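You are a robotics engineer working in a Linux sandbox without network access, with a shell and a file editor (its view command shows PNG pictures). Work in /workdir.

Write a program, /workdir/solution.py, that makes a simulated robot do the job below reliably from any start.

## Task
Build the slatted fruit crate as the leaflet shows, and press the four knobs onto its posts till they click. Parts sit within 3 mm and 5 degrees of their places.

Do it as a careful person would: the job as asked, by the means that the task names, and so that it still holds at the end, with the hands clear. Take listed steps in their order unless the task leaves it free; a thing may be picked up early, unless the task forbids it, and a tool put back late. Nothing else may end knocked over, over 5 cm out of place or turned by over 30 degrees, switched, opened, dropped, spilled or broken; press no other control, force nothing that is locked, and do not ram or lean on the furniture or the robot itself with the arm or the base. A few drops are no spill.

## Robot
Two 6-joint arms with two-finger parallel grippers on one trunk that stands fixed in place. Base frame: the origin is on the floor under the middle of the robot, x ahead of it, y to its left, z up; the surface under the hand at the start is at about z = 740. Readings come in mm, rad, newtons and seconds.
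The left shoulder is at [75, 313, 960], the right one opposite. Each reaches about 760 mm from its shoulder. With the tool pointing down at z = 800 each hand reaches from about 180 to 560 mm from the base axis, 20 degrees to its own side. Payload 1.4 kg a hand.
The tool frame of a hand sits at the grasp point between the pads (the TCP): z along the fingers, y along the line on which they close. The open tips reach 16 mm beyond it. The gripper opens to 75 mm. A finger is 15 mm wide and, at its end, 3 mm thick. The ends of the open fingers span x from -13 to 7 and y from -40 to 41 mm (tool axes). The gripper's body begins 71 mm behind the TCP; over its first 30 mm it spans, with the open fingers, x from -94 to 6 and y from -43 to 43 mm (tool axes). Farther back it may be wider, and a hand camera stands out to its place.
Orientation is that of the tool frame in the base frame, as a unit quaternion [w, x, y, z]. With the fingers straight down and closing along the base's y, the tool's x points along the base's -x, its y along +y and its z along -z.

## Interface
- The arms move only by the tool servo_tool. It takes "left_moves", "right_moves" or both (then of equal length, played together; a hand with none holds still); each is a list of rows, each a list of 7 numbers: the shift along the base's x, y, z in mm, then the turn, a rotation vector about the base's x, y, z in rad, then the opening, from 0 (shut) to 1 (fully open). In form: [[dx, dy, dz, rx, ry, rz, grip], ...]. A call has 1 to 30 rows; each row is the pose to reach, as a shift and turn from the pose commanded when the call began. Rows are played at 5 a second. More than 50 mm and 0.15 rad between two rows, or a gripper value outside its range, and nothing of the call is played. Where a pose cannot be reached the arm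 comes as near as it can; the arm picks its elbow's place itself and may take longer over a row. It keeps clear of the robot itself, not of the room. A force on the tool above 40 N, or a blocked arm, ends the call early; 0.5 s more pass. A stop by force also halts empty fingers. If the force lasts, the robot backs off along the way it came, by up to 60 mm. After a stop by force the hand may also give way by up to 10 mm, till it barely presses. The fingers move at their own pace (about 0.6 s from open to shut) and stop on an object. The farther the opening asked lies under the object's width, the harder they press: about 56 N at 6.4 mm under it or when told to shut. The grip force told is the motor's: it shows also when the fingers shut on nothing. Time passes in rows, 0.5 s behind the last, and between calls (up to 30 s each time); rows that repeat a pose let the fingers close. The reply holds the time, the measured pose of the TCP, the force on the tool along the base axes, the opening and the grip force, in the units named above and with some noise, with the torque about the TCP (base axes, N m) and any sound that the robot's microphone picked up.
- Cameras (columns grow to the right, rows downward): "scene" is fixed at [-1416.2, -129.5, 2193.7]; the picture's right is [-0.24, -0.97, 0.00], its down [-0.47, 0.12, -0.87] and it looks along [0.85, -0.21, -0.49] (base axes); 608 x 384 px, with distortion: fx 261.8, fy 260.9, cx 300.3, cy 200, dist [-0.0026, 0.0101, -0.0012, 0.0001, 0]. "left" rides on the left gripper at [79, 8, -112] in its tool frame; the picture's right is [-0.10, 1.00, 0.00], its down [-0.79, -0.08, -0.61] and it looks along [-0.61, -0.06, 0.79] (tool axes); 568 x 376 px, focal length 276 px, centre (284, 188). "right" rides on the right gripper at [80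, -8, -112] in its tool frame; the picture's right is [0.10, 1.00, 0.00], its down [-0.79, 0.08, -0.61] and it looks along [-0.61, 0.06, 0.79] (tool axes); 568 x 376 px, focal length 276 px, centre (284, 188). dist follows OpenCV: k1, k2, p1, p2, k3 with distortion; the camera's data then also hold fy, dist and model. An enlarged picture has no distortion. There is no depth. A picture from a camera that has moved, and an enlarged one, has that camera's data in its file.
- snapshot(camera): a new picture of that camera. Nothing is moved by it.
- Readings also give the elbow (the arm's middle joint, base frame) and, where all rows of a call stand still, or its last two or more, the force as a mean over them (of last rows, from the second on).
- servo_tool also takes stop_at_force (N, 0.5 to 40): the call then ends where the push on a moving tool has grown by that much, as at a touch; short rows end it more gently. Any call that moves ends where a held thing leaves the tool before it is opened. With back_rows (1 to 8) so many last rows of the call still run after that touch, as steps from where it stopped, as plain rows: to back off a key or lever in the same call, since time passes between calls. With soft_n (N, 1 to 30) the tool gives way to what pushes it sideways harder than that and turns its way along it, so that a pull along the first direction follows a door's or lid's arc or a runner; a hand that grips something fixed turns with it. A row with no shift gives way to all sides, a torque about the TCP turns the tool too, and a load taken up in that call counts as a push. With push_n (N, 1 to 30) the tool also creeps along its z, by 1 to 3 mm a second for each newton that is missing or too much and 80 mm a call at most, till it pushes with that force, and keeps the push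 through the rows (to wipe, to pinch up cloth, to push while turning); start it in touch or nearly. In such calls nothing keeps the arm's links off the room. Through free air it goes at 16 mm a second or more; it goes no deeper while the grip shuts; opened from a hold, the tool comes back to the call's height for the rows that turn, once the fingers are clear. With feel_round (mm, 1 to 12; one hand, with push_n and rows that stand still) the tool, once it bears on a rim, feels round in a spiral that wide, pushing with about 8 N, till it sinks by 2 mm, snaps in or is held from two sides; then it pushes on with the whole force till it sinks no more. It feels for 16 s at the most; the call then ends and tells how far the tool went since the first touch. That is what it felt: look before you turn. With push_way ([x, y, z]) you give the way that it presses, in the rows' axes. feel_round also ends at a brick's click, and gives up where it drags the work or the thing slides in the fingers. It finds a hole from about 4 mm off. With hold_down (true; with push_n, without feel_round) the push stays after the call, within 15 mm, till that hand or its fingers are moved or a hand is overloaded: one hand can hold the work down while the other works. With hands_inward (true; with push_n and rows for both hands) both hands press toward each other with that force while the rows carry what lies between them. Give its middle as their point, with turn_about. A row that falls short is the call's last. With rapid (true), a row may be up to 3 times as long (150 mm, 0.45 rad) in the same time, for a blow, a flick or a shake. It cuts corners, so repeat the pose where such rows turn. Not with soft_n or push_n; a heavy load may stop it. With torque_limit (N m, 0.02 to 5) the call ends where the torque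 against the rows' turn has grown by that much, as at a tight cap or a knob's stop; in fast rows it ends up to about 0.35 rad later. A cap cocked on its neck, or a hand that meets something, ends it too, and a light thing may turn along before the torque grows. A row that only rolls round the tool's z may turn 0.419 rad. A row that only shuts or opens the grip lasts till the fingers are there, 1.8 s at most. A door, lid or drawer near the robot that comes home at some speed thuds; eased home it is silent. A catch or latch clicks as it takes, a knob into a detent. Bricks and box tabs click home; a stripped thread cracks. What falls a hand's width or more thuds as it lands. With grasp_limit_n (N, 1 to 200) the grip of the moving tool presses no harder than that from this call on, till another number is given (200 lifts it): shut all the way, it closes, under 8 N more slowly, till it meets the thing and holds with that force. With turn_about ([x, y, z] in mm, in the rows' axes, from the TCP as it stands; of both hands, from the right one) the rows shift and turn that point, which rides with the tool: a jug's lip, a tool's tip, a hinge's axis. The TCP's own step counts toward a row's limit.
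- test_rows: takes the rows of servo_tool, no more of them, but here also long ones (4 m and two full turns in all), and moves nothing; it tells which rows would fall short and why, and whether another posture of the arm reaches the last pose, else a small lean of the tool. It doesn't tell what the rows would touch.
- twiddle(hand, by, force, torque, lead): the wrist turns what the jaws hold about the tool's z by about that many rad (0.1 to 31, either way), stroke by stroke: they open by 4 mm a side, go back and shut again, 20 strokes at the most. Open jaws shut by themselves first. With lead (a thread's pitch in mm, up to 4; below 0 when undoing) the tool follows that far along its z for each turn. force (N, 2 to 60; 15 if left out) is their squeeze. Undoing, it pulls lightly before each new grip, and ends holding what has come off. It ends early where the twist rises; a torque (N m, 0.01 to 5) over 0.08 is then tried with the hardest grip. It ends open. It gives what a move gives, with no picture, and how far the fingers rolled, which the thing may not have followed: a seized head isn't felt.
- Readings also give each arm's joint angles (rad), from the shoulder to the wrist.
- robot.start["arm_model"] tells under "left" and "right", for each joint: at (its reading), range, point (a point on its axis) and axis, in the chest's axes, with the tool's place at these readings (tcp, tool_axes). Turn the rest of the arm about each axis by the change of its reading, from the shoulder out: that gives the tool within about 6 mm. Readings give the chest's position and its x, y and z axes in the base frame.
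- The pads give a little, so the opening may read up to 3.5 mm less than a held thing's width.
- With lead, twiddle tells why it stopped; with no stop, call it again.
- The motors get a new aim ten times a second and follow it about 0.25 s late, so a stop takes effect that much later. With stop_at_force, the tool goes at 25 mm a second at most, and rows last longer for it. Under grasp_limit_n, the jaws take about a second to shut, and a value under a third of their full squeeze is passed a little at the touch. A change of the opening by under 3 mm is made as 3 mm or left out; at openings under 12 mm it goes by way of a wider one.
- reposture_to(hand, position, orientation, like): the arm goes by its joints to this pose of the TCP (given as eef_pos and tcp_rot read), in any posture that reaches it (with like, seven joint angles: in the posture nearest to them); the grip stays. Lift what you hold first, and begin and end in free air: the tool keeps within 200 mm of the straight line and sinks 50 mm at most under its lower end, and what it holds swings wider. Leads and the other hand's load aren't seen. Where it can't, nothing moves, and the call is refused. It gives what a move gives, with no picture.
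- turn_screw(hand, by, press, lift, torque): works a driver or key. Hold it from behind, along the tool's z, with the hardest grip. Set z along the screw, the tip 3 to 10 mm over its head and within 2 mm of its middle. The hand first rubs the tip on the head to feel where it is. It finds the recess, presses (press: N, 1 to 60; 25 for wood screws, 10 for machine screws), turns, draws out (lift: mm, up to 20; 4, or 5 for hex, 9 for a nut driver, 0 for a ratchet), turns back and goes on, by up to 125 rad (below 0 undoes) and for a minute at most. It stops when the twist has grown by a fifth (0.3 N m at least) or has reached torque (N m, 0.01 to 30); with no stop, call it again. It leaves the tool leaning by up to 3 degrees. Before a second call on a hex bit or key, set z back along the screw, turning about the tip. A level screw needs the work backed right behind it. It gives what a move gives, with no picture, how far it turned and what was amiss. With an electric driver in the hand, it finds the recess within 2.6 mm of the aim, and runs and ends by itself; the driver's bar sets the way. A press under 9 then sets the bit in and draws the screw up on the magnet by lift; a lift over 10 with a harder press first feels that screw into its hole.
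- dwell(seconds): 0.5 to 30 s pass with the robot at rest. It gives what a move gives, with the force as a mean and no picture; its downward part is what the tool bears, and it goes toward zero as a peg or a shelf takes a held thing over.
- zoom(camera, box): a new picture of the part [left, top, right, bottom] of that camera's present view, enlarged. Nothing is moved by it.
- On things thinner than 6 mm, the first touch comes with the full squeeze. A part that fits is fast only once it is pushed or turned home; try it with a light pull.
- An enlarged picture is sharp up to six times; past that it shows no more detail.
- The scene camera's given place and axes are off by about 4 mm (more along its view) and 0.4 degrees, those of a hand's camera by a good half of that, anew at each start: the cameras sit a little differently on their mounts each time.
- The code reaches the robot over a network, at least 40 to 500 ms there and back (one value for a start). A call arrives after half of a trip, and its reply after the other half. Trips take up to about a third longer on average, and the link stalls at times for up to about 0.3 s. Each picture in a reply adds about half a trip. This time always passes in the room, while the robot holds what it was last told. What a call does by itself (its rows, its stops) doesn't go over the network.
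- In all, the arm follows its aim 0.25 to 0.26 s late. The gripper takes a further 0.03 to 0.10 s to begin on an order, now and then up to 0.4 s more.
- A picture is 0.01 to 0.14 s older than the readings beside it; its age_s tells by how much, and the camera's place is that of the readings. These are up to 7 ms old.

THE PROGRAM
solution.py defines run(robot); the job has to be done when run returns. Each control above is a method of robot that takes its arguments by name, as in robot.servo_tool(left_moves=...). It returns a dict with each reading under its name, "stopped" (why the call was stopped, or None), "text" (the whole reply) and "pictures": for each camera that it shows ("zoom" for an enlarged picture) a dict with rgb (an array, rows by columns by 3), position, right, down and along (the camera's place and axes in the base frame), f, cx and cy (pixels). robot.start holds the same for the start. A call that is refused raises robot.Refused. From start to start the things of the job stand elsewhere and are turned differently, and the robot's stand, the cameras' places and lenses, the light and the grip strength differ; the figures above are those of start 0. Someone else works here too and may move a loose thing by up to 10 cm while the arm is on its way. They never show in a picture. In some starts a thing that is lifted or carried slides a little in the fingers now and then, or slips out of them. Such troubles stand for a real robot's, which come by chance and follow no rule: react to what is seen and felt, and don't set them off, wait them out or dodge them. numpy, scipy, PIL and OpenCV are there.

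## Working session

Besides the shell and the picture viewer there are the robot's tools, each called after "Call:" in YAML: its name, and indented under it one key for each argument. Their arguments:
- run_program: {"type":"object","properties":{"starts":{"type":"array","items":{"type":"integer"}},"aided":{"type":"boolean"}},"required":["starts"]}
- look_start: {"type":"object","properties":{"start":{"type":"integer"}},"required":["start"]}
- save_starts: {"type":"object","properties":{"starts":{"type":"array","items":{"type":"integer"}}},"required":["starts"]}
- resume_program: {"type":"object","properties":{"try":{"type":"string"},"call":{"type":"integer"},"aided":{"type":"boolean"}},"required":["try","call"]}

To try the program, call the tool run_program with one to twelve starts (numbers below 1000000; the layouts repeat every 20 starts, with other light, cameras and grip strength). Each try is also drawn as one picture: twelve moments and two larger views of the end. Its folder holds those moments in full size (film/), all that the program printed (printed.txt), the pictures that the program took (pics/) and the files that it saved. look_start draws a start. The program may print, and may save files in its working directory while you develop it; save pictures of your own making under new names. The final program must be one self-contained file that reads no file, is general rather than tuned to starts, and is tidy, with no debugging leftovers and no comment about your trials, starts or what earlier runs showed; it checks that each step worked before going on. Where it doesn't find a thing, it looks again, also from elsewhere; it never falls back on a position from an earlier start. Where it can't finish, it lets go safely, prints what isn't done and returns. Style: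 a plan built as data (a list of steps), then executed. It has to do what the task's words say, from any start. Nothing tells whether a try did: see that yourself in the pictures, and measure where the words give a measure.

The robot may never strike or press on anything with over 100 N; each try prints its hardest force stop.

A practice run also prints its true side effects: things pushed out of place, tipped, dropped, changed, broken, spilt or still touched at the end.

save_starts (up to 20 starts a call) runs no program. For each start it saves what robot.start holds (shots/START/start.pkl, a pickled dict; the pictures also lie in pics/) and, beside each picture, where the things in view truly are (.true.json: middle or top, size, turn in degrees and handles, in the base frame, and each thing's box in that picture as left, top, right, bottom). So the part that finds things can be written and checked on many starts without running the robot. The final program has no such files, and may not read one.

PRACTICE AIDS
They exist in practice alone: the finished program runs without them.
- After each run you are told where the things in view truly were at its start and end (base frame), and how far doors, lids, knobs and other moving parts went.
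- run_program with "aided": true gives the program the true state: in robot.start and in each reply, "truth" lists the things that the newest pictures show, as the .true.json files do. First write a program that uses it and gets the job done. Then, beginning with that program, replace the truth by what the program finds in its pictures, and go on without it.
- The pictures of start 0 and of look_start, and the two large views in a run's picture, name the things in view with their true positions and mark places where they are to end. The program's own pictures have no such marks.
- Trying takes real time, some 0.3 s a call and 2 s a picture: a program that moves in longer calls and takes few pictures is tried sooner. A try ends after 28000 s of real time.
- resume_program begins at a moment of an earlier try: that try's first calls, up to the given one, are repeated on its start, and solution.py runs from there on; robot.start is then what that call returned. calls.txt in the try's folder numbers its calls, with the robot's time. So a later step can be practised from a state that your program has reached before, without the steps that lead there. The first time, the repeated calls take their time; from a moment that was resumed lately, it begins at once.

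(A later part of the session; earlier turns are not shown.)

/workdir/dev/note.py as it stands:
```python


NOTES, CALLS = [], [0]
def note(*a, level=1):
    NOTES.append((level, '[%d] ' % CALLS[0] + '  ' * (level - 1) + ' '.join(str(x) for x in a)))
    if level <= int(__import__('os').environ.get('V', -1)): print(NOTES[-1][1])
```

```bash
cd /workdir; cat src/h_builder.py src/z_run.py
```

```text
# ---------------------------------------------------------------- the job

# Where the left arm's tool goes to look over the table (x, y, z, heading, tilt); the right arm mirrors it.
VIEWS = [(330, 150, 950, -0.5, 0.05), (300, 330, 960, 0.0, 0.0), (330, 480, 950, 0.4, 0.05), (220, 220, 950, -0.3, -0.1),
         (460, 170, 940, 1.2, 0.1), (460, 500, 940, -1.2, 0.1), (420, 160, 940, -1.2, 0.15), (430, 330, 950, 0.1, 0.2),
         (400, 440, 940, 1.3, 0.1), (260, 420, 950, 1.0, 0.0), (400, 60, 950, -0.2, 0.3), (280, 60, 940, -1.4, 0.0)]
ATTEMPTS = 8
KNOB_PUSH, SLAT_PUSH = 34.0, 20.0  # newtons at the most


def view_pose(arm, view):
    x, y, z, heading, tilt = view
    return frame((x, arm.side * y, z), tool_down(arm.side * heading, tilt))


class Builder(Rig):
    """Carries out the steps of the plan."""

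    def __init__(self, robot, plan):
        self.crate = Part("crate", WOOD)
        self.seats = [seat for step in plan for seat in step.seats]
        parts = [Part(seat.kind, seat.colour) for seat in self.seats]
        super().__init__(robot, [self.crate] + sorted(parts, key=lambda p: (-p.size[0], -p.colour)))
        self.planner = self.crate_planned = None

    def unfilled(self, seats):
        filled = [part.seat.name for part in self.world.stock if part.seat]
        return [seat for seat in seats if seat.name not in filled]

    def is_loaded(self):
        return any(arm.load for arm in self.arms)

    # -- looking around

    def calibrate(self, step):
        """Finds how the cameras sit, from pictures that show the fingertips against changing backgrounds."""
        for arm in self.arms:
            pictures = []
            for view in VIEWS[3::-1]:
                self.travel(arm, view_pose(arm, view))
                pictures.append(self.snapshot(arm))
            if not self.world.fit_fingertips(arm, pictures):
                raise Failure(f"the {arm.hand} camera does not show the fingertips")
            note("mount", arm.errors[MOUNT][:3], self.world.tipdev)  # DEV

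    def survey(self, step):
        """Finds the parts and the table's edges."""
        shots = []
        for arm, view in itertools.product(self.arms[::-1], VIEWS[:6]):
            self.travel(arm, view_pose(arm, view))
            picture = self.look(arm)
            shots.append((arm, arm.angles, picture, self.world.blind(arm, picture)[0]))
        self.find_missing()
        views = [(picture, arm.correction(angles) @ picture.read_pose @ inv(arm.mount) @ arm.camera_in_tool(), blind)
                 for arm, angles, picture, blind in shots]
        self.planner = Planner(self.world, Table(self.world, views))

    def close_views(self, point, distances=(150, 210, 270), tilts=(0, 0.35, -0.3, 0.6)):
        """Arms and tool poses from which the camera of an empty hand looks at a point from nearby, from several sides."""
        floor = TABLE_Z + (POST_TOP + 45) * (self.crate.pose is None)
        arms = [] if self.is_loaded() else sorted(self.arms, key=lambda arm: norm(arm.shoulder - point))
        for arm, turn in itertools.product(arms, (0, 1.2, -1.2)):
            x, y, _ = point - arm.shoulder
            for distance, tilt in itertools.product(distances, tilts):
                tool = frame(point, tool_down(np.arctan2(y, x) + turn, tilt)) @ frame((0, 0, -distance))
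                if (tool[2, 3] > floor and arm.solve(tool)[1] > REACH_MARGIN
                        and self.world.clearances([tool], FULL_OPENING)[0] > 25):
                    yield arm, tool
                    break

    def views_for(self, part):
        """Arms and tool poses from which to look for a part: where it last was, at what was glimpsed, and all over."""
        views, visited = [(arm, view_pose(arm, view)) for arm, view in itertools.product(self.arms, VIEWS[::-1])], []
        if part.last_pose is not None:
            point = np.r_[part.last_pose[:2, 3], TABLE_Z]
            views.sort(key=lambda view: norm(apply(view[1], (-90, 0, 200)) - point) + 150 * (view[0] not in self.out))
            yield from self.close_views(point)
        for view in views:
            while self.glimpses and part.kind in SLAT_LENGTH:
                point = self.glimpses.pop()
                if all(norm(point - other) > 60 for other in visited) and not self.world.is_taken(point):
                    visited.append(point)
                    note("glimpse", point.round(0))  # DEV
                    yield from itertools.islice(self.close_views(point), 3)
            yield view

    def in_doubt(self, part):
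        """Whether a part is missing, or is a knob of which it is not clear how it stands or lies."""
        if part.pose is None or part.kind != "knob" or part.parent or self.is_loaded():
            return part.pose is None
        return part.odds[unlike_stances(part.pose)].max() > -0.7 * CERTAIN

    def inspect(self, knob):
        """Looks at a knob from several sides until it is clear how it stands or lies, or as clear as can be."""
        for arm, tool in self.close_views(knob.pose[:3, 3], (90, 130, 165), (0.35, 0.15, 0.6, 0)):
            self.travel(arm, tool)
            self.look(arm)
            if knob.pose is None or not self.in_doubt(knob):
                return
        knob.odds = -CERTAIN * unlike_stances(knob.pose)

    def find_missing(self):
        """Looks from one place after another until every part is found. If that fails, all are to be found anew."""
        searches = {part: self.views_for(part) for part in self.world.stock}
        while doubtful := list(filter(self.in_doubt, self.world.stock)):
            if doubtful[0].pose is not None:
                self.inspect(doubtful[0])
            elif view := next(searches[doubtful[0]], None):
                self.travel(*view)
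                self.look(view[0])
            else:
                for part in self.world.on(None):
                    self.world.forget(part)
                raise Failure(f"the {doubtful[0]} is nowhere to be seen")
        self.glimpses.clear()

    def still_near(self, part, planned):
        """The part's pose, provided that it has not been moved from where it was planned with."""
        if part not in self.world.parts or separation(self.world.pose(part), planned, 40) > 17:
            raise Failure(f"the {part} is no longer where it was")
        return self.world.pose(part)

    # -- taking and setting down

    def come_down(self, arm, part, hold, opening, rise):
        """Brings the fingers down to a pose relative to a part, under the camera's eye."""
        planned = self.world.pose(part)

        def goal(height):
            return raised(self.still_near(part, planned) @ hold, height)

        self.planner.failed.append((arm, goal(0)))
        arm.grip = opening / FULL_OPENING
        self.travel(arm, self.drawn_in(arm, goal(rise + 45), 0, np.inf))
        self.look(arm)
        for _ in range(4):
            self.travel(arm, goal(rise))
            self.look(arm)
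            miss = difference(goal(rise), arm.tool())
            if norm(miss[:3]) < 3 and norm(miss[3:]) < 0.03:
                break
        support = self.support.get(part, UNSEEN)
        if support.length > 30 and support.share < 0.35:
            self.world.forget(part)
        if self.world.clearances(line(arm.tool(), goal(0), 8), opening).min() < 1:
            raise Failure(f"something lies too near the {part}")
        if self.straight(arm, goal(0), 7)["stopped"]:
            raise Failure(f"the fingers met something at the {part}")
        self.look(arm)
        miss = difference(goal(0), arm.tool())
        note("at", part, miss[:3].round(1), np.degrees(miss[3:]).round(1), level=2)  # DEV
        if 2.5 < norm(miss[:3]) < 11:
            self.straight(arm, goal(0), 5)
        if separation(goal(0), arm.tool()) > 7:
            raise Failure(f"the arm does not get to the {part}")

    def close_on(self, arm, part, hold, width, rise):
        self.come_down(arm, part, hold, width + 14, rise)
        self.set_opening(arm, 0)
        if not width - 4 <= arm.opening <= width + 2:
            self.set_opening(arm, width + 14)
            self.world.forget(part)
            raise Failure(f"the fingers did not get the {part}")
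        self.planner.failed.pop()

    def take(self, grasp):
        arm, part, pose, hold = grasp
        note("take", arm.hand, part, pose[:3, 3].round(0), "hold", hold.pose[:3, 3].round(0), round(np.arcsin(hold.pose[0, 2]), 2))  # DEV
        part.pose = inv(self.world.parent_pose(part)) @ pose
        self.close_on(arm, part, hold.taking, width_held(part, hold.pose), part.size[2] + 6)
        lift = 32 if part.parent is None else max(10, POST_TOP + 20 - part.pose[2, 3])
        offset = difference(inv(arm.tool()) @ self.world.pose(part), inv(hold.taking)) * (1, 0, 1, 0, 1, 0)
        self.world.put(part, arm, displaced(inv(hold.pose), offset), np.array([1.0, 0.3, 1.0, 0.008, 0.015, 0.008]))
        arm.load = part
        self.straight(arm, raised(arm.tool(), lift), 10)
        self.look(arm)

    def let_go(self, arm, width):
        arm.load = None
        self.set_opening(arm, width + 12)

    def rise(self, arm, height):
        self.follow(arm, self.upward(arm, arm.tool(), height))

    def set_down(self, arm, spot):
        part = arm.load
        note("set down", part, spot[:3, 3].round(0), np.degrees(yaw_of(spot)).round(0))  # DEV
        hold = inv(part.pose)
        width, release = width_held(part, hold), spot @ release_pose(part, hold)
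        self.travel(arm, raised(release, 32) @ inv(part.pose))
        self.look(arm)
        way = [raised(release, height) @ inv(part.pose) for height in (4, 12, 22)]
        if self.world.clearances(way, width + 12, (part, part.pose)).min() < 1:
            raise Failure(f"the place for the {part} is no longer free")
        self.straight(arm, raised(release, 0.5) @ inv(part.pose), 7)
        pose = self.world.pose(part)
        self.let_go(arm, width)
        self.world.put(part, None, flat(*pose[:2, 3], spot[2, 3], yaw_of(pose)), lying(part, spot, 2.0))
        if is_tipped(hold):
            self.world.forget(part)
        if width < part.size[1]:
            self.straight(arm, arm.tool() @ frame((0, 0, -70)), 9)
        self.rise(arm, arm.tool()[2, 3] + 55)
        self.look(arm)
        self.find_missing()

    def move(self, grasp, spot):
        self.take(grasp)
        self.set_down(grasp.arm, spot)

    def push(self, arm, part, tool, shift):
        """Slides a part along the table with the fingertips."""
        note("push", arm.hand, part, part.pose[:3, 3].round(0), shift[:2, 3].round(0))  # DEV
        self.come_down(arm, part, inv(part.pose) @ tool, PUSH_OPENING, KNOB_HEIGHT + 6)
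        ahead = unit(shift[:3, 3])
        self.straight(arm, frame(8 * ahead) @ shift @ arm.tool(), 6)
        self.straight(arm, frame(-6 * ahead) @ arm.tool(), 6)
        self.world.put(part, None, shift @ self.world.pose(part), lying(part, part.pose, 5.0))
        self.rise(arm, TABLE_Z + 110)
        self.look(arm)

    # -- the crate's place

    def arrange(self, step=None):
        """Draws the crate to where the arms reach all its sides, after clearing its way."""
        for _ in range(20):
            self.find_missing()
            goal, shifts = self.planner.crate_place(self.unfilled(self.seats))
            if shifts:
                self.move(*shifts[0])
            elif goal is None:
                return
            else:
                self.pull(*self.planner.drag(goal))
        raise Failure("the crate could not be brought within reach")

    def pull(self, arm, hold, way):
        crate = self.crate
        note("pull", arm.hand, hold[:3, 3].round(0), "to", way[-1][:2, 3].round(0), np.degrees(yaw_of(way[-1])).round(0))  # DEV
        rise = POST_TOP + 28 - hold[2, 3]
        self.close_on(arm, crate, hold, 2 * POST_RADIUS, rise)
        hold = raised(inv(crate.pose) @ arm.tool(), 1)
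        self.follow(arm, [pose @ hold for pose in way[1:]])
        self.let_go(arm, SLAT_WIDTH)
        pose = arm.tool() @ inv(hold)
        self.world.put(crate, None, flat(*pose[:2, 3], TABLE_Z, yaw_of(pose)), resting(4.0, 0.04))
        self.rise(arm, arm.tool()[2, 3] + rise + 15)
        self.look(arm)

    # -- building

    def build(self, step):
        """Fills a step's seats, the one that is hardest to reach first."""
        while seats := self.unfilled(step.seats):
            self.find_missing()
            seat = min(seats, key=lambda s: len(self.planner.uses(s)))
            if not self.planner.uses(seat):
                self.arrange()
            grasp = self.planner.fitting_grasp(seat) or self.bring_to_hand(seat)
            self.crate_planned = self.crate.pose
            self.take(grasp)
            self.still_near(self.crate, self.crate_planned)
            pose = self.planner.way_in(grasp.arm, seat, inv(grasp.part.pose), margin=REACH_MARGIN / 2)
            if pose is None:
                raise Failure(f"the {grasp.part} cannot be brought to its place as it is held")
            self.fit_on(grasp.arm, seat._replace(pose=pose))

    def bring_to_hand(self, seat):
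        """Makes a part that cannot go straight to its seat ready for that, and gives the grasp for it."""
        planner = self.planner
        for _ in range(6):
            parts = planner.loose(seat)
            shifts = itertools.chain((planner.shift(part, planner.uses(seat)) for part in parts),
                                     map(planner.unblocking, parts))
            if shift := next(filter(None, shifts), None):
                self.move(*shift)
            elif nudge := next(filter(None, map(planner.nudge, parts)), None):
                self.push(*nudge)
            else:
                self.arrange()
            self.find_missing()
            if grasp := planner.fitting_grasp(seat):
                return grasp
        raise Failure("no part for this step can be brought within reach")

    def fit_on(self, arm, seat):
        """Puts the load onto its posts and sees that it is home."""
        part, self.clicked = arm.load, False
        self.travel(arm, self.tool_for(arm, seat, 12))
        self.look(arm)
        hold = inv(part.pose)
        try:
            if part.kind == "knob":
                self.enter(arm, seat, 9)
                self.press(arm, self.tool_for(arm, seat, -KNOB_DEPTH), KNOB_PUSH)
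            else:
                self.slide_down(arm, self.enter(arm, seat, 12), 12)
            part.seat = seat if self.clicked or part.kind != "knob" else None
        except Slip as slip:
            print(slip)
        self.let_go(arm, part.size[1])
        self.world.put(part, self.crate, seat.pose, np.array([0.7, 0.7, 3.0, 0.02, 0.02, 0.005]))
        self.rise(arm, TABLE_Z + POST_TOP + 45)
        self.look(arm)
        if not self.seems_seated(arm, part, seat):
            self.push_home(arm, part, seat, hold)
        part.seat, miss = seat, difference(part.pose, seat.pose) * (1, 1, 0, 0, 0, 1)
        self.world.put(part, self.crate, displaced(seat.pose, miss), resting(0.5, 0.004))

    def tool_for(self, arm, seat, height):
        """The tool's pose that holds the load's underside so far above the posts' tips, over its seat."""
        return self.still_near(self.crate, self.crate_planned) @ raised(seat.pose, entry_height(seat) + height) @ inv(arm.load.pose)

    def hole_offsets(self, arm, seat):
        """Where the lower mouths of the load's holes are, seen from the tips of their posts."""
        part = arm.load
        mouths = (part.holes if part.kind in SLAT_LENGTH else np.zeros((1, 3))) - UP * part.size[2] / 2
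        tips = apply(raised(seat.pose, entry_height(seat)), mouths)
        return apply(inv(self.still_near(self.crate, self.crate_planned)) @ self.world.pose(part), mouths) - tips

    def line_up(self, arm, seat):
        """Brings the load's holes just over the posts' tips."""
        gain = np.ones(6)
        for tolerance in np.linspace(1.0, 2.2, 9):
            self.straight(arm, displaced(arm.tool(), gain * difference(self.tool_for(arm, seat, 4), arm.tool())), 4)
            self.look(arm)
            offsets = self.hole_offsets(arm, seat)
            note("line up", offsets.ravel().round(1), level=2)  # DEV
            if norm(offsets[:, :2]).max() < tolerance and np.ptp(offsets[:, 2]) < 4:
                return
            gain[:] = 0.7
            gain[2] *= not 1 < offsets[:, 2].min() < 8
        raise Failure(f"the {arm.load} could not be lined up with the posts")

    def enter(self, arm, seat, depth):
        """Sets the load on the posts' tips and sees that it has gone over them. Gives the aim at which it did.

        A slat hides its near post, so where it catches, that end is tried a little to either side.
        """
        outward = np.sign(seat.pose[:3, 3] @ seat.pose[:3, 1]) * (seat.kind != "knob")
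        for aside in outward * np.array([0, 2.5, -2.5, 3.5]):
            aim = seat._replace(pose=seat.pose @ flat(0, 0.7 * aside, 0, -aside / 380))
            self.line_up(arm, aim)
            stopped = self.straight(arm, self.tool_for(arm, aim, -depth), 3)["stopped"]
            self.world.loosen(arm.load, in_hand(2.0, 0.06))
            self.world.loosen(self.crate, resting(1.0, 0.005))
            self.look(arm)
            offsets = self.hole_offsets(arm, seat)
            note("entered", offsets.ravel().round(1), arm.force, stopped)  # DEV
            if self.clicked or (not stopped and offsets[:, 2].max() < -depth / 2 and norm(offsets[:, :2]).max() < 5):
                return aim
            self.straight(arm, raised(arm.tool(), depth + 8), 4)
            self.world.loosen(arm.load, in_hand(1.0, 0.03))
            self.look(arm)
        raise Failure(f"the {arm.load} would not go onto the posts")

    def slide_down(self, arm, seat, depth):
        """Takes the slat in the hand down its two posts, from that depth to as low as the gripper has room."""
        heights = np.arange(-depth, 2 - entry_height(seat), -2.0)
        clear = self.world.clearances([self.tool_for(arm, seat, h) for h in heights], WORK_OPENING - 2) > 2.5
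        last = heights[max(0, np.cumprod(clear).sum() - 1)]
        for height in np.linspace(-depth, last, 2 + int(-last // 60))[1:]:
            if self.straight(arm, self.tool_for(arm, seat, height), 6)["stopped"]:
                break
            self.world.loosen(self.crate, resting(1.0, 0.005))
        note("release", round(entry_height(seat) + last), "above the seat", arm.force, level=2)  # DEV

    def press(self, arm, goal, limit):
        """Presses down over goal until a click or that push, keeping the soft arm from straying sideways."""
        goal, start, force, sent = arm.as_read(goal), arm.read_pose, arm.force[2], np.zeros(6)
        for _ in range(30):
            if self.clicked or arm.force[2] - force > limit:
                break
            step = difference(goal, arm.read_pose) * (0.8, 0.8, 0, 0.6, 0.6, 0.6) - (0, 0, 2.5, 0, 0, 0)
            if self.servo(arm, [step / 2, step])["stopped"]:
                return
            sent += step
            note("press", difference(arm.read_pose, goal)[:3].round(1), arm.force, level=2)  # DEV
        note("pressed", self.clicked, arm.force, (sent - difference(arm.read_pose, start))[:3].round(1))  # DEV
        self.servo(arm, np.linspace(0, 1, 7)[1:, None] * (difference(arm.read_pose, start) - sent))

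    def seems_seated(self, arm, part, seat):
        """Whether a part that has been let go of is home. Looks again from higher up when in doubt."""
        for height in (0, 25, 25):
            if height:
                self.travel(arm, self.drawn_in(arm, raised(arm.tool(), height), 0, np.inf))
                self.look(arm)
            if part not in self.world.parts:
                raise Failure(f"the {part} has not stayed on the crate")
            miss, support = difference(part.pose, seat.pose), self.support.get(part, UNSEEN)
            seen = support.share > 0.55 and support.length > 40
            note("seated", part, miss[:3].round(1), np.degrees(miss[3:]).round(1), np.round(support, 2))  # DEV
            if self.clicked or (part.seat and seen and norm(miss[:3]) < 4.5 and norm(miss[3:]) < 0.05):
                return True
        if part.seat is None and not (seen and norm(miss[:2]) < 4.5):
            if not seen:
                self.world.forget(part)
            raise Failure(f"the {part} has missed its posts")
        return False

    def push_home(self, arm, part, seat, hold):
        """Presses on a part with the shut fingertips: a knob must click, a slat must stop them at its height."""
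        def goal(height):
            return self.still_near(self.crate, self.crate_planned) @ raised(seat.pose, height) @ hold

        hold = raised(hold, part.size[2] / 2 - lowest(gripper_solids(0), hold))
        self.set_opening(arm, 0)
        self.travel(arm, goal(20 + max(0, part.pose[2, 3] - seat.pose[2, 3])))
        self.look(arm)
        if not self.straight(arm, goal(7), 4)["stopped"]:
            self.press(arm, goal(0), KNOB_PUSH if part.kind == "knob" else SLAT_PUSH)
        self.look(arm)
        height = arm.tool()[2, 3] - goal(0)[2, 3]
        note("pushed home", part, round(height, 1), self.clicked, level=0)  # DEV
        self.rise(arm, TABLE_Z + POST_TOP + 45)
        if part.pose is None:
            self.world.put(part, self.crate, seat.pose, perched(part))
        if not (self.clicked if part.kind == "knob" else abs(height) < 4.5):
            part.seat = None
            self.world.loosen(part, perched(part))
            self.look(arm)
            raise Failure(f"the {part} has not gone all the way down")

    # -- when something has gone wrong

    def put_away(self, arm):
        """Sets the load down on a free spot from which it is easily taken again."""
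        part = arm.load
        uses = self.planner.all_uses(part)
        spot = self.planner.free_spot(arm, part, inv(part.pose), self.world.pose(part), *self.planner.spots(part, uses), uses)
        if spot is None:
            raise Failure(f"there is no room to set the {part} down")
        self.set_down(arm, spot)

    def back_off(self):
        """Opens empty hands and raises the hands clear of the posts."""
        for arm in self.out:
            if not arm.load:
                self.set_opening(arm, max(arm.opening, WORK_OPENING - 2))
            self.rise(arm, TABLE_Z + POST_TOP + 40)

    def start_over(self):
        """Gets back to empty hands, with every part found and each loose one flat on the table if possible."""
        self.back_off()
        if self.planner is not None:
            self.find_missing()
            for arm in (arm for arm in self.arms if arm.load):
                self.put_away(arm)
            for part in (part for part in self.world.on(self.crate) if part.seat is None):
                grasp = next(self.planner.clear_grasps(self.planner.carrying_options(part)), None)
                if grasp is None:
                    raise Failure(f"the {part} cannot be taken off the posts")
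                self.take(grasp)
                self.put_away(grasp.arm)
            for part in sorted(self.planner.loose(), key=lambda p: -p.pose[2, 3]):
                if not lies_flat(part) and (shift := self.planner.shift(part, self.planner.all_uses(part))):
                    self.move(*shift)

    def withdraw(self, step=None):
        for arm in list(self.out):
            self.park(arm)

    def give_up(self):
        """Sets down what the hands hold and takes them away, as far as that can be done safely."""
        actions = [self.back_off] + [functools.partial(self.put_away, arm) for arm in self.arms if arm.load]
        for action in actions + [self.withdraw]:
            try:
                action()
            except Failure as failure:
                print(f"stopping: {failure}")

    def carry_out(self, step):
        """Runs a step, starting it over from what the cameras show whenever it goes wrong."""
        for attempt in range(ATTEMPTS):
            try:
                if attempt:
                    self.start_over()
                step.action(self, step)
                return True
            except (Failure, np.linalg.LinAlgError) as failure:
                print(f"{step.name}: {failure}")
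        return False


Step = namedtuple("Step", "name action seats", defaults=[()])


def layer(number, kind, colour):
    height = RUNNER_HEIGHT + (number + 0.5) * SLAT_HEIGHT
    places = [(i * POST_X, 0, height, np.pi / 2) if kind == "short" else (0, i * POST_Y, height, 0) for i in (1, -1)]
    return [Seat(f"layer {number}, side {side}", kind, colour, flat(*place)) for side, place in enumerate(places)]


KNOB_SEATS = [Seat(f"post {number}", "knob", BROWN, flat(x, y, POST_TOP - KNOB_DEPTH + KNOB_HEIGHT / 2, 0))
              for number, (x, y) in enumerate(POSTS)]
PLAN = [
    Step("calibrate the hand cameras", Builder.calibrate),
    Step("find the parts", Builder.survey),
    Step("bring the floor within reach", Builder.arrange),
    Step("first two short slats", Builder.build, layer(0, "short", WOOD)),
    Step("two long plain slats", Builder.build, layer(1, "long", WOOD)),
    Step("second two short slats", Builder.build, layer(2, "short", WOOD)),
    Step("two long red slats", Builder.build, layer(3, "long", RED)),
    Step("last two short slats", Builder.build, layer(4, "short", WOOD)),
    Step("two long green slats", Builder.build, layer(5, "long", GREEN)),
    Step("four knobs", Builder.build, KNOB_SEATS),
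    Step("take the hands away", Builder.withdraw),
]


def run(robot):
    builder = Builder(robot, PLAN)
    for number, step in enumerate(PLAN):
        if not builder.carry_out(step):
            builder.give_up()
            print("Not done: " + "; ".join(later.name for later in PLAN[number:]))
            return
    print("The crate is built.")
```

```bash
cd /workdir; ls dev; cat dev/first.py; echo ------; cat dev/surveys.py; echo ------; cat dev/lib.py; echo -----; cat dev/build.py; echo ----; cat /tmp/e.py; echo ---; cat dev/sub.py
```

```text
base0.py
build.py
calib.py
calls.py
cams1.pkl
cams4.pkl
cams6.pkl
classes.py
colours.py
cover.py
det1.py
dry.py
dry2.py
dry3.py
edges.json
edges.py
entries.py
f1.pkl
f1.py
first.py
fit1.py
fitshow.py
holds.py
k10.py
k2.py
k3.py
k4.py
k5.py
k6.py
k7.py
k8.py
k9.py
kin.py
knobset.pkl
knobset.py
layouts.png
layouts.py
lib.py
motion1.py
note.py
ov0.py
ov1.py
patches.pkl
probe1.py
raw.py
recorder.py
refit.py
render.py
replay.py
resume.py
seek.py
shortfalls.py
show.py
snap.py
sub.py
surveys.py
t.png
t2.png
table_extent.py
tile.py
tips.py
x_drop.py
x_inject.py
x_keepout.py
x_knob.py
x_tumble.py
"""usage: first.py RUN last ; replays the survey and prints each fit's effect"""
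exec(open('/workdir/dev/lib.py').read()); exec(open('/workdir/dev/note.py').read())
log,states=run_data(sys.argv[1]); end=int(sys.argv[2])
class RB:
    start=log[0][2]
    def snapshot(self,camera): return self.now
rb=RB(); b=Builder(rb,PLAN); W=b.world
def dec(r): return dict(r,pictures={n:dict(p,rgb=cv2.imdecode(p['rgb'],1)) for n,p in r['pictures'].items()})
for arm in b.arms:
    W.fit_fingertips(arm,[Picture(dec(r)['pictures'][arm.hand]) for n,kw,r in log[1:19] if n=='snapshot' and kw['camera']==arm.hand][:4])
ims=[]
def spy(arm,pic,_fit=W.fit):
    W.trace=None; s=_fit(arm,pic)
    if W.parts:
        print(CALLS[0],fmt(s),'scores',W.scores,'zero',arm.errors[ZERO]*100,'mount',arm.errors[MOUNT]*(1,1,1,100,100,100),'chi %.0f'%((arm.errors/ARM_SIGMA)**2).sum())
        if len(sys.argv)>3: print('   ',[(p.kind[0],*p.pose[:2,3].round(0).astype(int).tolist()) for p in W.parts])
        ims.append(draw_trace(rb.now['pictures'][arm.hand]['rgb'],W.trace,1.4))
    return s
W.fit=spy
for i,(n,kw,r) in enumerate(log[:end+1]):
    CALLS[0]=i
    if n=='servo_tool':
        arm=b.arms[0 if 'left_moves' in kw else 1]; before=arm.angles
        for a in b.arms: a.read(r)
        W.arm_moved(arm,arm.angles-before)
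    elif n=='snapshot' and i in states or i==20:
        rb.now=dec(r); b.look(b.arms[HANDS.index(kw['camera'])])
tile(ims[:6],'/workdir/dev/t.png',2)
------
"""feeds the logged survey pictures to the present src and compares with the truth"""
exec(open('/workdir/dev/lib.py').read()); exec(open('/workdir/dev/note.py').read())
import re,os
def one(d):
    log=pickle.load(open(d+'/log.pkl','rb')); s=int(d.split('start')[1]); notes=open(d+'/notes.txt').read()
    m=re.search(r'\[(\d+)\] (crate place|FAIL)(?! find the parts: the)',notes); end=int(m.group(1)) if m else len(log)-1
    states=pickle.load(open(d+'/states.pkl','rb'))
    class RB:
        start=log[0][2]
        def snapshot(self,camera): return self.now
    rb=RB(); b=Builder(rb,PLAN); W=b.world; NOTES.clear()
    def dec(r): return dict(r,pictures={n:dict(p,rgb=cv2.imdecode(p['rgb'],1)) for n,p in r['pictures'].items()})
    if not os.environ.get('OLD'):
      for arm in b.arms:
        ps=[Picture(dec(r)['pictures'][arm.hand]) for n,kw,r in log[1:end+1] if n=='snapshot' and kw['camera']==arm.hand][:4]
        if len(ps)==4 and not W.fit_fingertips(arm,ps): print('tips rejected')
    views=[]
    for i,(n,kw,r) in enumerate(log[:end+1]):
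        CALLS[0]=i
        if n=='servo_tool':
            arm=b.arms[0 if 'left_moves' in kw else 1]; before=arm.angles
            for a in b.arms: a.read(r)
            W.arm_moved(arm,arm.angles-before)
        elif n=='snapshot' and i in states:
            rb.now=dec(r); b.look(b.arms[HANDS.index(kw['camera'])])
            if len(W.parts)==17 and i>=26: break
    T=truth_parts(s); err=[]; bad=[]
    for p in W.parts:
        e=min((norm((p.pose-t[2])[:2,3]) for t in T if t[:2]==(p.kind,p.colour)),default=0)
        if p.kind!='knob' or e<40: err.append(e)
    return '%s calls %d found %d err mean %.0f max %.0f amiss %d gone %d zero0 %s'%(d[-12:],i,len(W.parts),np.mean(err),np.max(err),sum('amiss' in l for _,l in NOTES),sum('gone' in l for _,l in NOTES),np.degrees([a.errors[ZERO][0] for a in b.arms]))
if __name__=='__main__':
    from multiprocessing import Pool
    for r in Pool(2).imap(one,sorted(sum((glob.glob('/workdir/runs/'+a+'*') for a in sys.argv[1:]),[]))): print(r,flush=True)
------
import glob,pickle,json,sys,time
sys.path.insert(0,'/workdir/dev')
from tile import tile
for f in sorted(glob.glob('/workdir/src/[a-y]_*.py')): exec(compile(open(f).read(),f,'exec'))
np.set_printoptions(precision=2,suppress=True,linewidth=220)
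def truth_parts(s):
    th={}
    for c in ['scene','left','right']:
        for t in json.load(open(f'/workdir/shots/{s%20}/pics/000_{c}.true.json'))['things']: th[(t['name'],tuple(t['centre']))]=t
    out=[]
    for t in th.values():
        n=t['name']; c=t['centre']; y=np.radians(t['yaw'])
        if 'crate' in n: out.append(('crate',WOOD,flat(c[0],c[1],740,y)))
        elif 'knob' in n: out.append(('knob',BROWN,flat(*c,0)))
        else: out.append((n.split()[0],{'plain':WOOD,'red':RED,'green':GREEN}[n.split()[1]],flat(*c,y)))
    return out
def draw_trace(rgb,trace,s=2):
    im=cv2.resize(np.ascontiguousarray(rgb[:,:,::-1]),None,fx=s,fy=s,interpolation=cv2.INTER_CUBIC)
    if trace is None: return im
    e,px,res,q,good=trace
    for p,g,qq in zip(px,good,q):
        cv2.circle(im,(int(p[0]*s*4-2),int(p[1]*s*4-2)),3,(0,255,255) if g else (255,0,255) if qq>0.3 else (255,100,0),-1,cv2.LINE_AA,2)
    return im
_runs={}
def run_data(d):
    if d not in _runs:
        p=glob.glob(f'/workdir/runs/{d}*')[0]; _runs[d]=pickle.load(open(p+'/log.pkl','rb')),pickle.load(open(p+'/states.pkl','rb'))
    return _runs[d]
def state(d,i):
    """world, arm, picture, rgb before the fit of call i of run d"""
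    log,states=run_data(d); s=states[i]; arms=[Arm(h,log[0][2]) for h in HANDS]; stock=[Part(p['kind'],p['colour']) for p in s['parts']]
    W=World(arms,stock); W.cov=s['cov'].copy(); de=lambda r: r and (arms if r[0]=='arm' else stock)[r[1]]
    for a,v in zip(arms,s['arms']): a.__dict__.update(v); a.load=de(v['load'])
    for p,v in zip(stock,s['parts']): p.pose,p.last_pose,p.parent=v['pose'],v['last_pose'],de(v['parent']); p.seat=v.get('seat') and Seat(*v['seat'])
    arm=arms[s['arm']]; p=log[i][2]['pictures'][arm.hand]; p=dict(p,rgb=cv2.imdecode(p['rgb'],1))
    return W,arm,Picture(p),p['rgb']
def fmt(sup): return " ".join("%s%.0f" % (p.kind[0], 100 * s.share) for p, s in sup.items() if s.length > 60)
def planner_at(d,i):
    """world and planner at the last picture not after call i"""
    log,states=run_data(d); i=max(k for k in states if k<=i); W,arm,pic,rgb=state(d,i); W.fit(arm,pic)
    tb=Table.__new__(Table); tb.top=cv2.imread(glob.glob(f'/workdir/runs/{d}*')[0]+'/table.png',0)//255
    return W,Planner(W,tb)
def draw_map(P,extra=()):
    tb=P.table; im=cv2.cvtColor(tb.top*200+40,cv2.COLOR_GRAY2BGR)
    for p in P.world.on(None): tb.paint(im,[outline(p,p.pose)],{WOOD:(60,140,200),BROWN:(20,50,110),RED:(0,0,255),GREEN:(0,160,0)}[p.colour])
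    for o in extra: tb.paint(im,[o],(255,0,255))
    return cv2.resize(im[::-1,::-1].copy(),None,fx=1.4,fy=1.4)
-----
import sys,glob
final='final' in sys.argv
src=''.join(open(f).read() for f in sorted(glob.glob('/workdir/src/[a-z]_*.py')))
if final: src=''.join(l for l in src.splitlines(True) if '# DEV' not in l)
else:
    src=src.replace('print(f"{step.name}: {failure}")','note(f"FAIL {step.name}: {failure}", level=0)')
    src+=open('/workdir/dev/note.py').read()+open('/workdir/dev/recorder.py').read()
    for extra in sys.argv[1:]: src+='\n'+open(extra).read()
compile(src,'solution.py','exec'); open('/workdir/solution.py','w').write(src); print(len(src.splitlines()),'lines','final' if final else 'dev')
----
exec(open('/workdir/dev/lib.py').read()); import re,os
rows={0:[],1:[]}; seen=set()
for d in sorted(glob.glob('/workdir/runs/*')):
    if not os.path.exists(d+'/notes.txt') or d.split('start')[1] in seen: continue
    ls=[l for l in open(d+'/notes.txt') if re.match(r'\[\d+\] mount',l)]
    if len(ls)!=2 or int(os.path.basename(d)[:3])<14: continue
    seen.add(d.split('start')[1])
    for a,l in enumerate(ls):
        m=re.findall(r'array\(\[(.*?)\]\)',l); rows[a].append([float(x) for x in m[1].split(',')])
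for a in rows:
    r=np.array(rows[a]); print(a,len(r),'mean',r.mean(0),'sd',r.std(0))
    print('  u',(r[:,0]+r[:,2]).mean()/2,'sep',(r[:,2]-r[:,0]).mean(),(r[:,2]-r[:,0]).std(),'v',(r[:,1]+r[:,3]).mean()/2,((r[:,1]+r[:,3])/2).std(),'roll',(r[:,3]-r[:,1]).mean(),(r[:,3]-r[:,1]).std())
W,arm,pic,rgb=state('020_start614',22)
for t in [(7,39.4,11),(6,39.4,11),(7,38.4,11),(7,39.4,10),(5.5,39,10.5),(6,39,10)]:
    p=pic.project(apply(inv(arm.mount),grid([t[0]],[-t[1],t[1]],[t[2]]))); print(t,p.ravel(),'sep',p[1,0]-p[0,0],'v',p[:,1].mean())
---
def sub(f,a,b):
    f='/workdir/src/'+f; s=open(f).read(); assert s.count(a)==1,(f,a,s.count(a)); open(f,'w').write(s.replace(a,b))
def between(f,a,b,new):
    f='/workdir/src/'+f; s=open(f).read(); assert s.count(a)==1,(f,a,s.count(a)); i=s.index(a); j=s.index(b,i) if b else len(s); open(f,'w').write(s[:i]+new+s[j:])
```

```bash
cd /workdir; grep -h " mount " runs/01[789]_*/notes.txt runs/020_*/notes.txt | cut -c1-220 | head -80
```

```text
[9] mount [ 4.13  0.24 -0.74] (array([210.8, 166.3, 358.4, 153.8]), array([ 2.2,  6.4, -1.6,  6.8]), np.float64(3.2))
[18] mount [ 0.61 -1.26  0.08] (array([211.3, 149.5, 363.1, 161.9]), array([2.8, 1.6, 2.2, 1.2]), np.float64(0.4))
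[9] mount [ 0.12 -0.35  1.46] (array([208. , 162.4, 360.7, 148.2]), array([0.1, 2.4, 1.4, 1.1]), np.float64(1.3))
[18] mount [ 0.91 -0.58 -1.13] (array([209.7, 148.1, 359.8, 162.4]), array([ 2. , -0.2,  0. ,  1.3]), np.float64(2.0))
[9] mount [ 5.39 -0.1  -3.62] (array([213.5, 164.3, 357.3, 153.6]), array([ 5. ,  4.6, -2.5,  6.7]), np.float64(8.8))
[18] mount [ 0.91 -2.89 -0.38] (array([215. , 149.8, 365.8, 162.3]), array([6.5, 1.9, 5.1, 1.5]), np.float64(1.7))
[9] mount [ 3.78 -2.07 -3.94] (array([216.8, 162.6, 361.7, 150. ]), array([8.3, 2. , 1.8, 2.4]), np.float64(6.4))
[18] mount [-2.17 -3.16  1.07] (array([214.3, 146.3, 369.1, 159. ]), array([ 5.9, -2.2,  8.2, -2.2]), np.float64(2.8))
[9] mount [ 1.63 -2.03  0.38] (array([212.9, 164. , 364.1, 151. ]), array([4.8, 3. , 4.2, 2.9]), np.float64(1.3))
[18] mount [ 0.87 -0.99 -1.4 ] (array([210.9, 148.9, 361.2, 161.4]), array([3. , 0.4, 0.8, 0. ]), np.float64(0.7))
[9] mount [ 0.95 -1.81  1.33] (array([212.7, 162. , 365.2, 150.6]), array([3.4, 1.9, 4.4, 3.6]), np.float64(2.8))
[18] mount [ 3.34  3.53 -2.43] (array([202.8, 152.1, 350.8, 164.2]), array([ -5.8,   3. , -10.3,   2.4]), np.float64(5.3))
[9] mount [ 3.75  0.08 -0.98] (array([210.9, 166. , 358.2, 153.1]), array([ 2.5,  5.6, -1.3,  5.6]), np.float64(2.8))
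[18] mount [ 3.06 -2.56 -1.82] (array([215.1, 153.6, 362.8, 163.9]), array([6.9, 5.1, 2.5, 2.6]), np.float64(5.8))
[9] mount [-0.32 -0.99 -1.06] (array([210.4, 160. , 360.9, 145.3]), array([ 2.4, -1. ,  1.6, -2.7]), np.float64(2.1))
[18] mount [ 2.92 -0.18 -3.66] (array([210.5, 151.4, 357. , 162.4]), array([ 2.7,  2.1, -3.1,  0.5]), np.float64(4.8))
[9] mount [ 2.57 -0.39 -3.14] (array([211.5, 161.4, 357.9, 148.3]), array([ 3.9,  1.1, -1.2,  1.2]), np.float64(3.2))
[18] mount [-0.87 -2.52 -2.93] (array([214.8, 144.2, 364.5, 158.4]), array([ 6.8, -5. ,  4. , -3.5]), np.float64(4.3))
[9] mount [2.9  2.48 0.8 ] (array([205. , 167. , 354.6, 153. ]), array([-3.6,  7. , -5.4,  6. ]), np.float64(3.7))
[18] mount [ 0.97  1.67 -0.9 ] (array([205.8, 147.8, 356.6, 161.4]), array([-2.9,  0.1, -4.4,  0.9]), np.float64(1.4))
[9] mount [ 3.92 -0.83 -2.15] (array([213.2, 167.6, 359.1, 150.3]), array([ 5.2,  6.9, -0.2,  2.4]), np.float64(19.8))
[18] mount [-0.15 -0.55  0.43] (array([208.8, 148.7, 361.4, 161.4]), array([0.9, 0.4, 1.4, 0.1]), np.float64(0.2))
[9] mount [ 3.65  1.61 -2.26] (array([207.5, 163.7, 353.7, 152.8]), array([-0.1,  3.4, -5.1,  5.3]), np.float64(5.0))
[18] mount [ 3.14  2.32 -0.22] (array([203.5, 152.9, 353.9, 165.2]), array([-4.3,  5.3, -6.6,  4.6]), np.float64(2.7))
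[9] mount [ 0.79  0.25 -0.57] (array([209.3, 160.2, 359.4, 148. ]), array([ 0.2,  0.6, -0.9,  1. ]), np.float64(0.2))
[18] mount [ 4.18  0.46 -3.97] (array([209.7, 151.8, 355.1, 162.6]), array([ 1.7,  4.2, -5.3,  2. ]), np.float64(7.7))
[9] mount [ 1.14 -0.16  0.42] (array([209.1, 163.8, 359.9, 148.3]), array([0.9, 3.9, 0.2, 1.1]), np.float64(5.2))
[18] mount [ 3.1  -1.03 -0.31] (array([211. , 153.6, 360.8, 165.9]), array([2.9, 5.8, 0.1, 5. ]), np.float64(2.0))
[9] mount [ 2.85 -0.29 -0.46] (array([211. , 165. , 359.7, 151.2]), array([ 2.5,  5. , -0.2,  4.1]), np.float64(2.6))
[18] mount [ 2.02 -0.23 -1.2 ] (array([209.2, 150.5, 358.6, 163.8]), array([ 1.5,  2.2, -1.3,  2.5]), np.float64(1.3))
[9] mount [1.   2.46 0.08] (array([204. , 162. , 354.6, 149.4]), array([-4.4,  2.2, -5.4,  2.4]), np.float64(1.2))
[18] mount [ 2.14 -1.22  2.69] (array([210.5, 155.1, 363.6, 167.8]), array([1.6, 7. , 2.6, 6.8]), np.float64(2.3))
[9] mount [2.09 1.79 0.55] (array([205.7, 163.6, 356.2, 152.4]), array([-2.7,  3.7, -3.9,  5.4]), np.float64(2.6))
[18] mount [3.3  0.94 0.14] (array([206.6, 155. , 356.8, 166.5]), array([-1.6,  6.6, -3.7,  5.1]), np.float64(2.8))
[9] mount [ 2.25  1.23 -0.03] (array([207.4, 164. , 357.1, 152.6]), array([-1.2,  3.5, -3. ,  4.8]), np.float64(1.8))
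[18] mount [ 0.35  1.21 -0.35] (array([205.7, 149.2, 357.7, 160.6]), array([-2.4,  0.8, -2.7, -0.8]), np.float64(1.8))
[9] mount [ 1.04 -0.02  0.98] (array([208.8, 161.4, 360.7, 149.4]), array([0.1, 2.4, 0.4, 3.3]), np.float64(0.8))
[18] mount [ 4.    0.58 -3.78] (array([210.4, 150.8, 355.6, 165. ]), array([ 1.4,  2.4, -5.5,  3.6]), np.float64(7.8))
[9] mount [ 2.94 -0.42  1.85] (array([209.7, 167.9, 360.8, 154.9]), array([1.6, 7.2, 1.3, 7. ]), np.float64(2.2))
[18] mount [ 5.53 -0.23 -5.2 ] (array([211.9, 153.4, 355. , 165.8]), array([ 4.1,  4.5, -5.4,  4.1]), np.float64(10.9))
[9] mount [-0.19  1.19  3.66] (array([204.4, 162.2, 359.6, 150.7]), array([-4.4,  3. , -0.6,  4.4]), np.float64(4.2))
[18] mount [0.35 2.76 6.27] (array([199.6, 154.6, 358.4, 168.7]), array([-9. ,  6.3, -2.6,  7.5]), np.float64(9.0))
[9] mount [ 1.06 -0.9  -0.3 ] (array([211. , 161.2, 361.4, 148.4]), array([2.6, 1.4, 1.6, 1.5]), np.float64(0.4))
[18] mount [ 3.07  0.7  -2.58] (array([209.6, 150.6, 357.2, 163.3]), array([ 0.3,  2.7, -4.5,  2.5]), np.float64(3.2))
[9] mount [ 2.58 -1.89 -1.3 ] (array([214. , 162.6, 362.4, 149.7]), array([5.9, 3. , 2.9, 2.8]), np.float64(2.3))
[18] mount [ 2.44  0.37 -3.59] (array([209. , 149.6, 356.1, 160.1]), array([ 1.4,  1.6, -3.9, -0.9]), np.float64(6.1))
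[9] mount [2.41 2.02 0.59] (array([205.4, 166.1, 355.3, 151.7]), array([-2.9,  6.1, -4.5,  4.5]), np.float64(3.9))
[18] mount [ 1.36  1.03 -3.08] (array([208.2, 147.4, 356.2, 159.4]), array([-0.5, -0.6, -4.4, -1.6]), np.float64(2.6))
[9] mount [ 3.35 -1.52 -1.05] (array([213.7, 164.2, 361.8, 152.7]), array([5.4, 3.8, 2.2, 5.2]), np.float64(3.2))
[18] mount [-0.12 -0.8  -2.05] (array([210.8, 146.9, 361.1, 158.6]), array([ 2.7, -1.8,  0.7, -2.8]), np.float64(1.4))
[9] mount [ 0.19  0.1  -1.14] (array([208.8, 159.4, 359. , 146.7]), array([ 0.5, -1.1, -0.8, -0.6]), np.float64(0.3))
[18] mount [-0.03  0.14  0.15] (array([208.1, 149.6, 360.8, 161.9]), array([-0.4,  0.3, -0.2, -0.1]), np.float64(0.1))
[9] mount [ 3.95 -2.68 -4.12] (array([218.2, 162.3, 362.6, 148.9]), array([9.7, 2.4, 2.9, 2. ]), np.float64(8.1))
[18] mount [2.08 1.   0.16] (array([206.1, 151.5, 357.2, 164.7]), array([-1.8,  3.5, -3.2,  3.9]), np.float64(1.2))
[9] mount [ 0.59 -0.98 -2.67] (array([211.6, 157.7, 360.1, 146.6]), array([ 3.5, -3. ,  0.7, -1. ]), np.float64(3.5))
[18] mount [ 4.57  0.56 -2.93] (array([209.8, 153. , 356. , 165.3]), array([ 1.1,  5.1, -5.3,  4.8]), np.float64(5.6))
[9] mount [ 2.71 -0.4  -1.98] (array([212.2, 163.7, 359.1, 150. ]), array([ 3.4,  3.2, -0.7,  2.2]), np.float64(3.3))
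[18] mount [1.62 0.99 1.66] (array([204.8, 153. , 358. , 165.3]), array([-2.7,  4.8, -2.1,  4.1]), np.float64(1.3))
[9] mount [2.9  0.22 0.12] (array([209.4, 165.5, 358.7, 152.6]), array([ 1.2,  5.5, -0.9,  5.2]), np.float64(1.7))
[18] mount [ 2.2  -0.82 -0.81] (array([210.8, 151.9, 360.4, 164.8]), array([ 2.5,  3.2, -0.1,  3.1]), np.float64(1.1))
[9] mount [3.08 2.05 0.69] (array([205.7, 165.7, 355.6, 155.1]), array([-2.8,  5.3, -4.5,  7.7]), np.float64(4.9))
[18] mount [ 2.81 -1.71  0.77] (array([212. , 155.8, 362.9, 166.9]), array([3.7, 6.9, 2.3, 5.3]), np.float64(3.0))
[9] mount [ 3.15  2.28 -2.76] (array([205.9, 162.5, 352. , 151.1]), array([-1.4,  2.3, -6.7,  3.8]), np.float64(4.8))
[18] mount [0.01 1.06 1.73] (array([204.6, 150.2, 358.9, 161.9]), array([-3.2,  2.2, -1.2,  1.1]), np.float64(1.7))
[9] mount [ 1.87  0.3  -1.37] (array([209.4, 162.2, 358.1, 149. ]), array([ 1.2,  2.1, -1.7,  1.7]), np.float64(1.3))
[18] mount [ 2.08 -0.11 -2.19] (array([209.3, 149.9, 357.9, 162.4]), array([ 1.7,  1.6, -2.1,  1.1]), np.float64(1.7))
[9] mount [ 4.39  0.19 -0.87] (array([210.9, 166. , 358.2, 154.6]), array([ 2.5,  6.1, -1.6,  7.6]), np.float64(4.1))
[18] mount [ 0.33  1.11 -0.23] (array([206.2, 148.5, 358. , 162.6]), array([-2.2, -0.5, -2.6,  0.9]), np.float64(1.4))
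[9] mount [1.73 2.35 0.92] (array([204.7, 164.6, 355.5, 151.3]), array([-4.1,  4.8, -4.9,  4.2]), np.float64(1.9))
[18] mount [ 0.45 -0.14 -0.48] (array([209.2, 149. , 360.9, 161.9]), array([ 0.6,  0.4, -0.2,  0.2]), np.float64(0.1))
[9] mount [-0.32 -0.13  6.43] (array([204.2, 165.1, 362.5, 153.4]), array([-3.2,  5.6,  3.6,  6.8]), np.float64(9.3))
[18] mount [1.39 0.13 0.35] (array([207.9, 150. , 359.8, 163.5]), array([-0.2,  2.5, -0.9,  3.2]), np.float64(0.8))
```

```bash
cd /workdir; grep -n "FAIL\|lost at\|stopped:\|route \|pushed home" runs/020_start603/notes.txt | cut -c1-200 | head -70; cat dev/calls.py; cat dev/dry.py
```

```text
102:[122] FAIL bring the floor within reach: the arm could not follow its way
104:[124] stopped: stopped in row 5 (right hand): the held thing left the tool; the commanded pose is now the measured one []
105:[124] lost at [ 221. -316.  879.]
106:[124] FAIL bring the floor within reach: the long red slat slipped out of the fingers
284:[310] FAIL bring the floor within reach: the long red slat is nowhere to be seen
554:[583] FAIL bring the floor within reach: the long red slat is nowhere to be seen
832:[858] FAIL bring the floor within reach: the knob is nowhere to be seen
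1123:[1215] stopped: stopped in row 4 (right hand): the held thing left the tool; the commanded pose is now the measured one []
1124:[1215] lost at [ 351. -290.  778.]
1125:[1215] FAIL two long red slats: the long red slat slipped out of the fingers
1216:[1341] stopped: stopped in row 4 (right hand): the held thing left the tool; the commanded pose is now the measured one []
1217:[1341] lost at [ 343. -675.  779.]
1218:[1341] FAIL two long green slats: the long green slat slipped out of the fingers
1265:[1395] stopped: None ['heard: snap']
1290:[1425] stopped: None ['heard: snap']
1301:[1437] FAIL four knobs: the knob is no longer where it was
1344:[1494] stopped: None ['heard: snap']
1351:[1502] FAIL four knobs: the arm could not follow its way
1365:[1523] FAIL four knobs: the knob is no longer where it was
1390:[1550] FAIL four knobs: the knob is no longer where it was
1417:[1583] FAIL four knobs: the knob is no longer where it was
1434:[1599] FAIL four knobs: the knob is no longer where it was
1462:[1640] stopped: stopped in row 3 (left hand): the arm was blocked; the commanded pose is now the measured one []
1502:[1691] stopped: None ['heard: snap']
"""usage: calls.py RUN first last"""
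exec(open('/workdir/dev/lib.py').read())
log,states=run_data(sys.argv[1])
for i in range(int(sys.argv[2]),int(sys.argv[3])+1):
    n,a,r=log[i][:3]
    if n!='servo_tool': print(i,n); continue
    h=[k for k in a if 'moves' in k][0].split('_')[0]; rows=np.array(a[h+'_moves'])
    if not isinstance(r,dict): print(i,h,len(rows),r); continue
    t=[l[:260] for l in r.get('text','').splitlines() if not l.startswith(('left_','right_','chest','time_s'))]
    print(i,h[0],len(rows),rows[-1].round(2),'pos',r[h+'_eef_pos'],'q',np.round(r[h+'_joint angles'],2)[JOINTS],'o',r[h+'_opening'],'F',r[h+'_wrist_force'],t)
"""kinematic dry run of the planning on the saved layouts; look() is a no-op and the arms are perfect"""
exec(open('/workdir/dev/lib.py').read()); exec(open('/workdir/dev/note.py').read())
from scipy.spatial.transform import Rotation as Rot
EDGE=json.load(open('/workdir/dev/edges.json'))
class Dry(Builder):
    def follow(self,arm,poses,**o):
        q,m=arm.solve(np.array(poses)); self.rows+=len(poses); CALLS[0]+=1
        if m.min()<0.0: note('   UNREACHABLE row',m.min().round(2),poses[m.argmin()][:3,3].round(0),sys._getframe(1).f_code.co_name,level=0)
        arm.read_pose=poses[-1]; arm.angles=q[-1]; arm.opening=arm.opening if arm.grip==0 else round(arm.grip*75); return {'stopped':None,'text':'click'}
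    def set_opening(self,arm,o):
        arm.grip=o/75; arm.opening=o if o else self.w
    def close_on(self,arm,part,hold,width,rise): self.w=round(width); super().close_on(arm,part,hold,width,rise)
    def servo(self,arm,steps): self.clicked=True; return {'stopped':None,'text':'snap'}
    def look(self,arm): self.support={p:Support(100,1) for p in self.world.stock}; self.looks+=1
    def move(self,*a): self.moves+=1; super().move(*a); self.snap()
    def pull(self,*a): self.pulls+=1; super().pull(*a); self.snap()
    def snap(self):
        if len(self.unfilled(self.seats))==16: self.last=draw(self)
    def survey(self,step): pass
def draw(b):
    tb=b.planner.table; im=cv2.cvtColor(tb.top*200+40,cv2.COLOR_GRAY2BGR)
    for p in b.world.on(None): tb.paint(im,[outline(p,p.pose)],{WOOD:(60,140,200),BROWN:(20,50,110),RED:(0,0,255),GREEN:(0,160,0)}[p.colour])
    return im[::-1,::-1][30:-15,20:-15].copy()
def layout(s):
    T=truth_parts(s); rng=np.random.default_rng(s); front,left,right=EDGE[str(s%20)]
    while sum(t[0]=='knob' for t in T)<4:
        q=flat(rng.uniform(front+40,620),rng.uniform(-100,left-60),752,0)
        def gap(t):
            p=Part(*t[:2]); return norm(np.maximum(np.abs(apply(inv(t[2]),q[:3,3]))[:2]-p.size[:2]/2,0))
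        if min(map(gap,T))>38 and norm(q[:2,3]-(60,300))<620: T.append(('knob',BROWN,q))
    return T,(front,left,right)
ATTEMPTS=1
def dry(s):
    class RB: start=pickle.load(open(f'/workdir/shots/{s%20}/start.pkl','rb'))
    b=Dry(RB(),PLAN); b.rows=b.looks=b.moves=b.pulls=0; W=b.world; T,(front,left,right)=layout(s); CALLS[0]=0
    for k,c,pose in T:
        p=next(p for p in W.stock if p.pose is None and (p.kind,p.colour)==(k,c)); W.put(p,None,pose,resting(1,.01))
    if any(p.pose is None for p in W.stock): print(s,'incomplete truth'); return
    tb=Table.__new__(Table); tb.top=np.zeros(Table.SHAPE,np.uint8); tb.paint(tb.top,[np.array(rectangle(front,front+650,right,left,0))],1)
    b.planner=Planner(W,tb); first=b.last=draw(b); t=time.time(); ok=True
    for step in PLAN[2:]:
        if step.name.startswith('first'): m0=b.moves
        if not b.carry_out(step): ok=False; break
    if not ok:
        P=b.planner; seat=b.unfilled(b.seats)[0]; print('  seat',(b.crate.pose@seat.pose)[:3,3],len(P.uses(seat)))
        for p in P.loose(seat):
            o=[o for a in b.arms for o in P.reachable_grasps(p,p.pose,a,CARRYING_HOLDS[p.kind])]; sp=P.spots(p,P.uses(seat))
            print('  ',p,p.pose[:3,3],np.degrees(yaw_of(p.pose)).round(),'reachable',len(o),'clear',len(list(P.clear_grasps(o))),'spots',np.isfinite(sp[1]).sum(), 'best margin',max(margin_over(a,alike_poses(a,p.kind,p.pose)[:,None]@np.array([h.taking for h in CARRYING_HOLDS[p.kind]]),(0,35)).max() for a in b.arms).round(2))
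    print(s,'OK' if ok else 'FAILED','moves',b.moves,'pulls',b.pulls,'crate',b.crate.pose[:2,3].round(0),np.degrees(wrap(yaw_of(b.crate.pose),np.pi)).round(0),'looks',b.looks,'calls',CALLS[0],'rows',b.rows,'%.0fs'%(time.time()-t),flush=True)
    cv2.putText(first,str(s),(5,20),0,.6,(0,255,255)); return np.vstack([first,b.last])
if __name__=='__main__':
    from multiprocessing import Pool
    ims=[i for i in Pool(2).map(dry,[int(a) for a in sys.argv[1:]] or range(20),1) if i is not None]
    tile(ims,'/workdir/dev/t.png',4)
```

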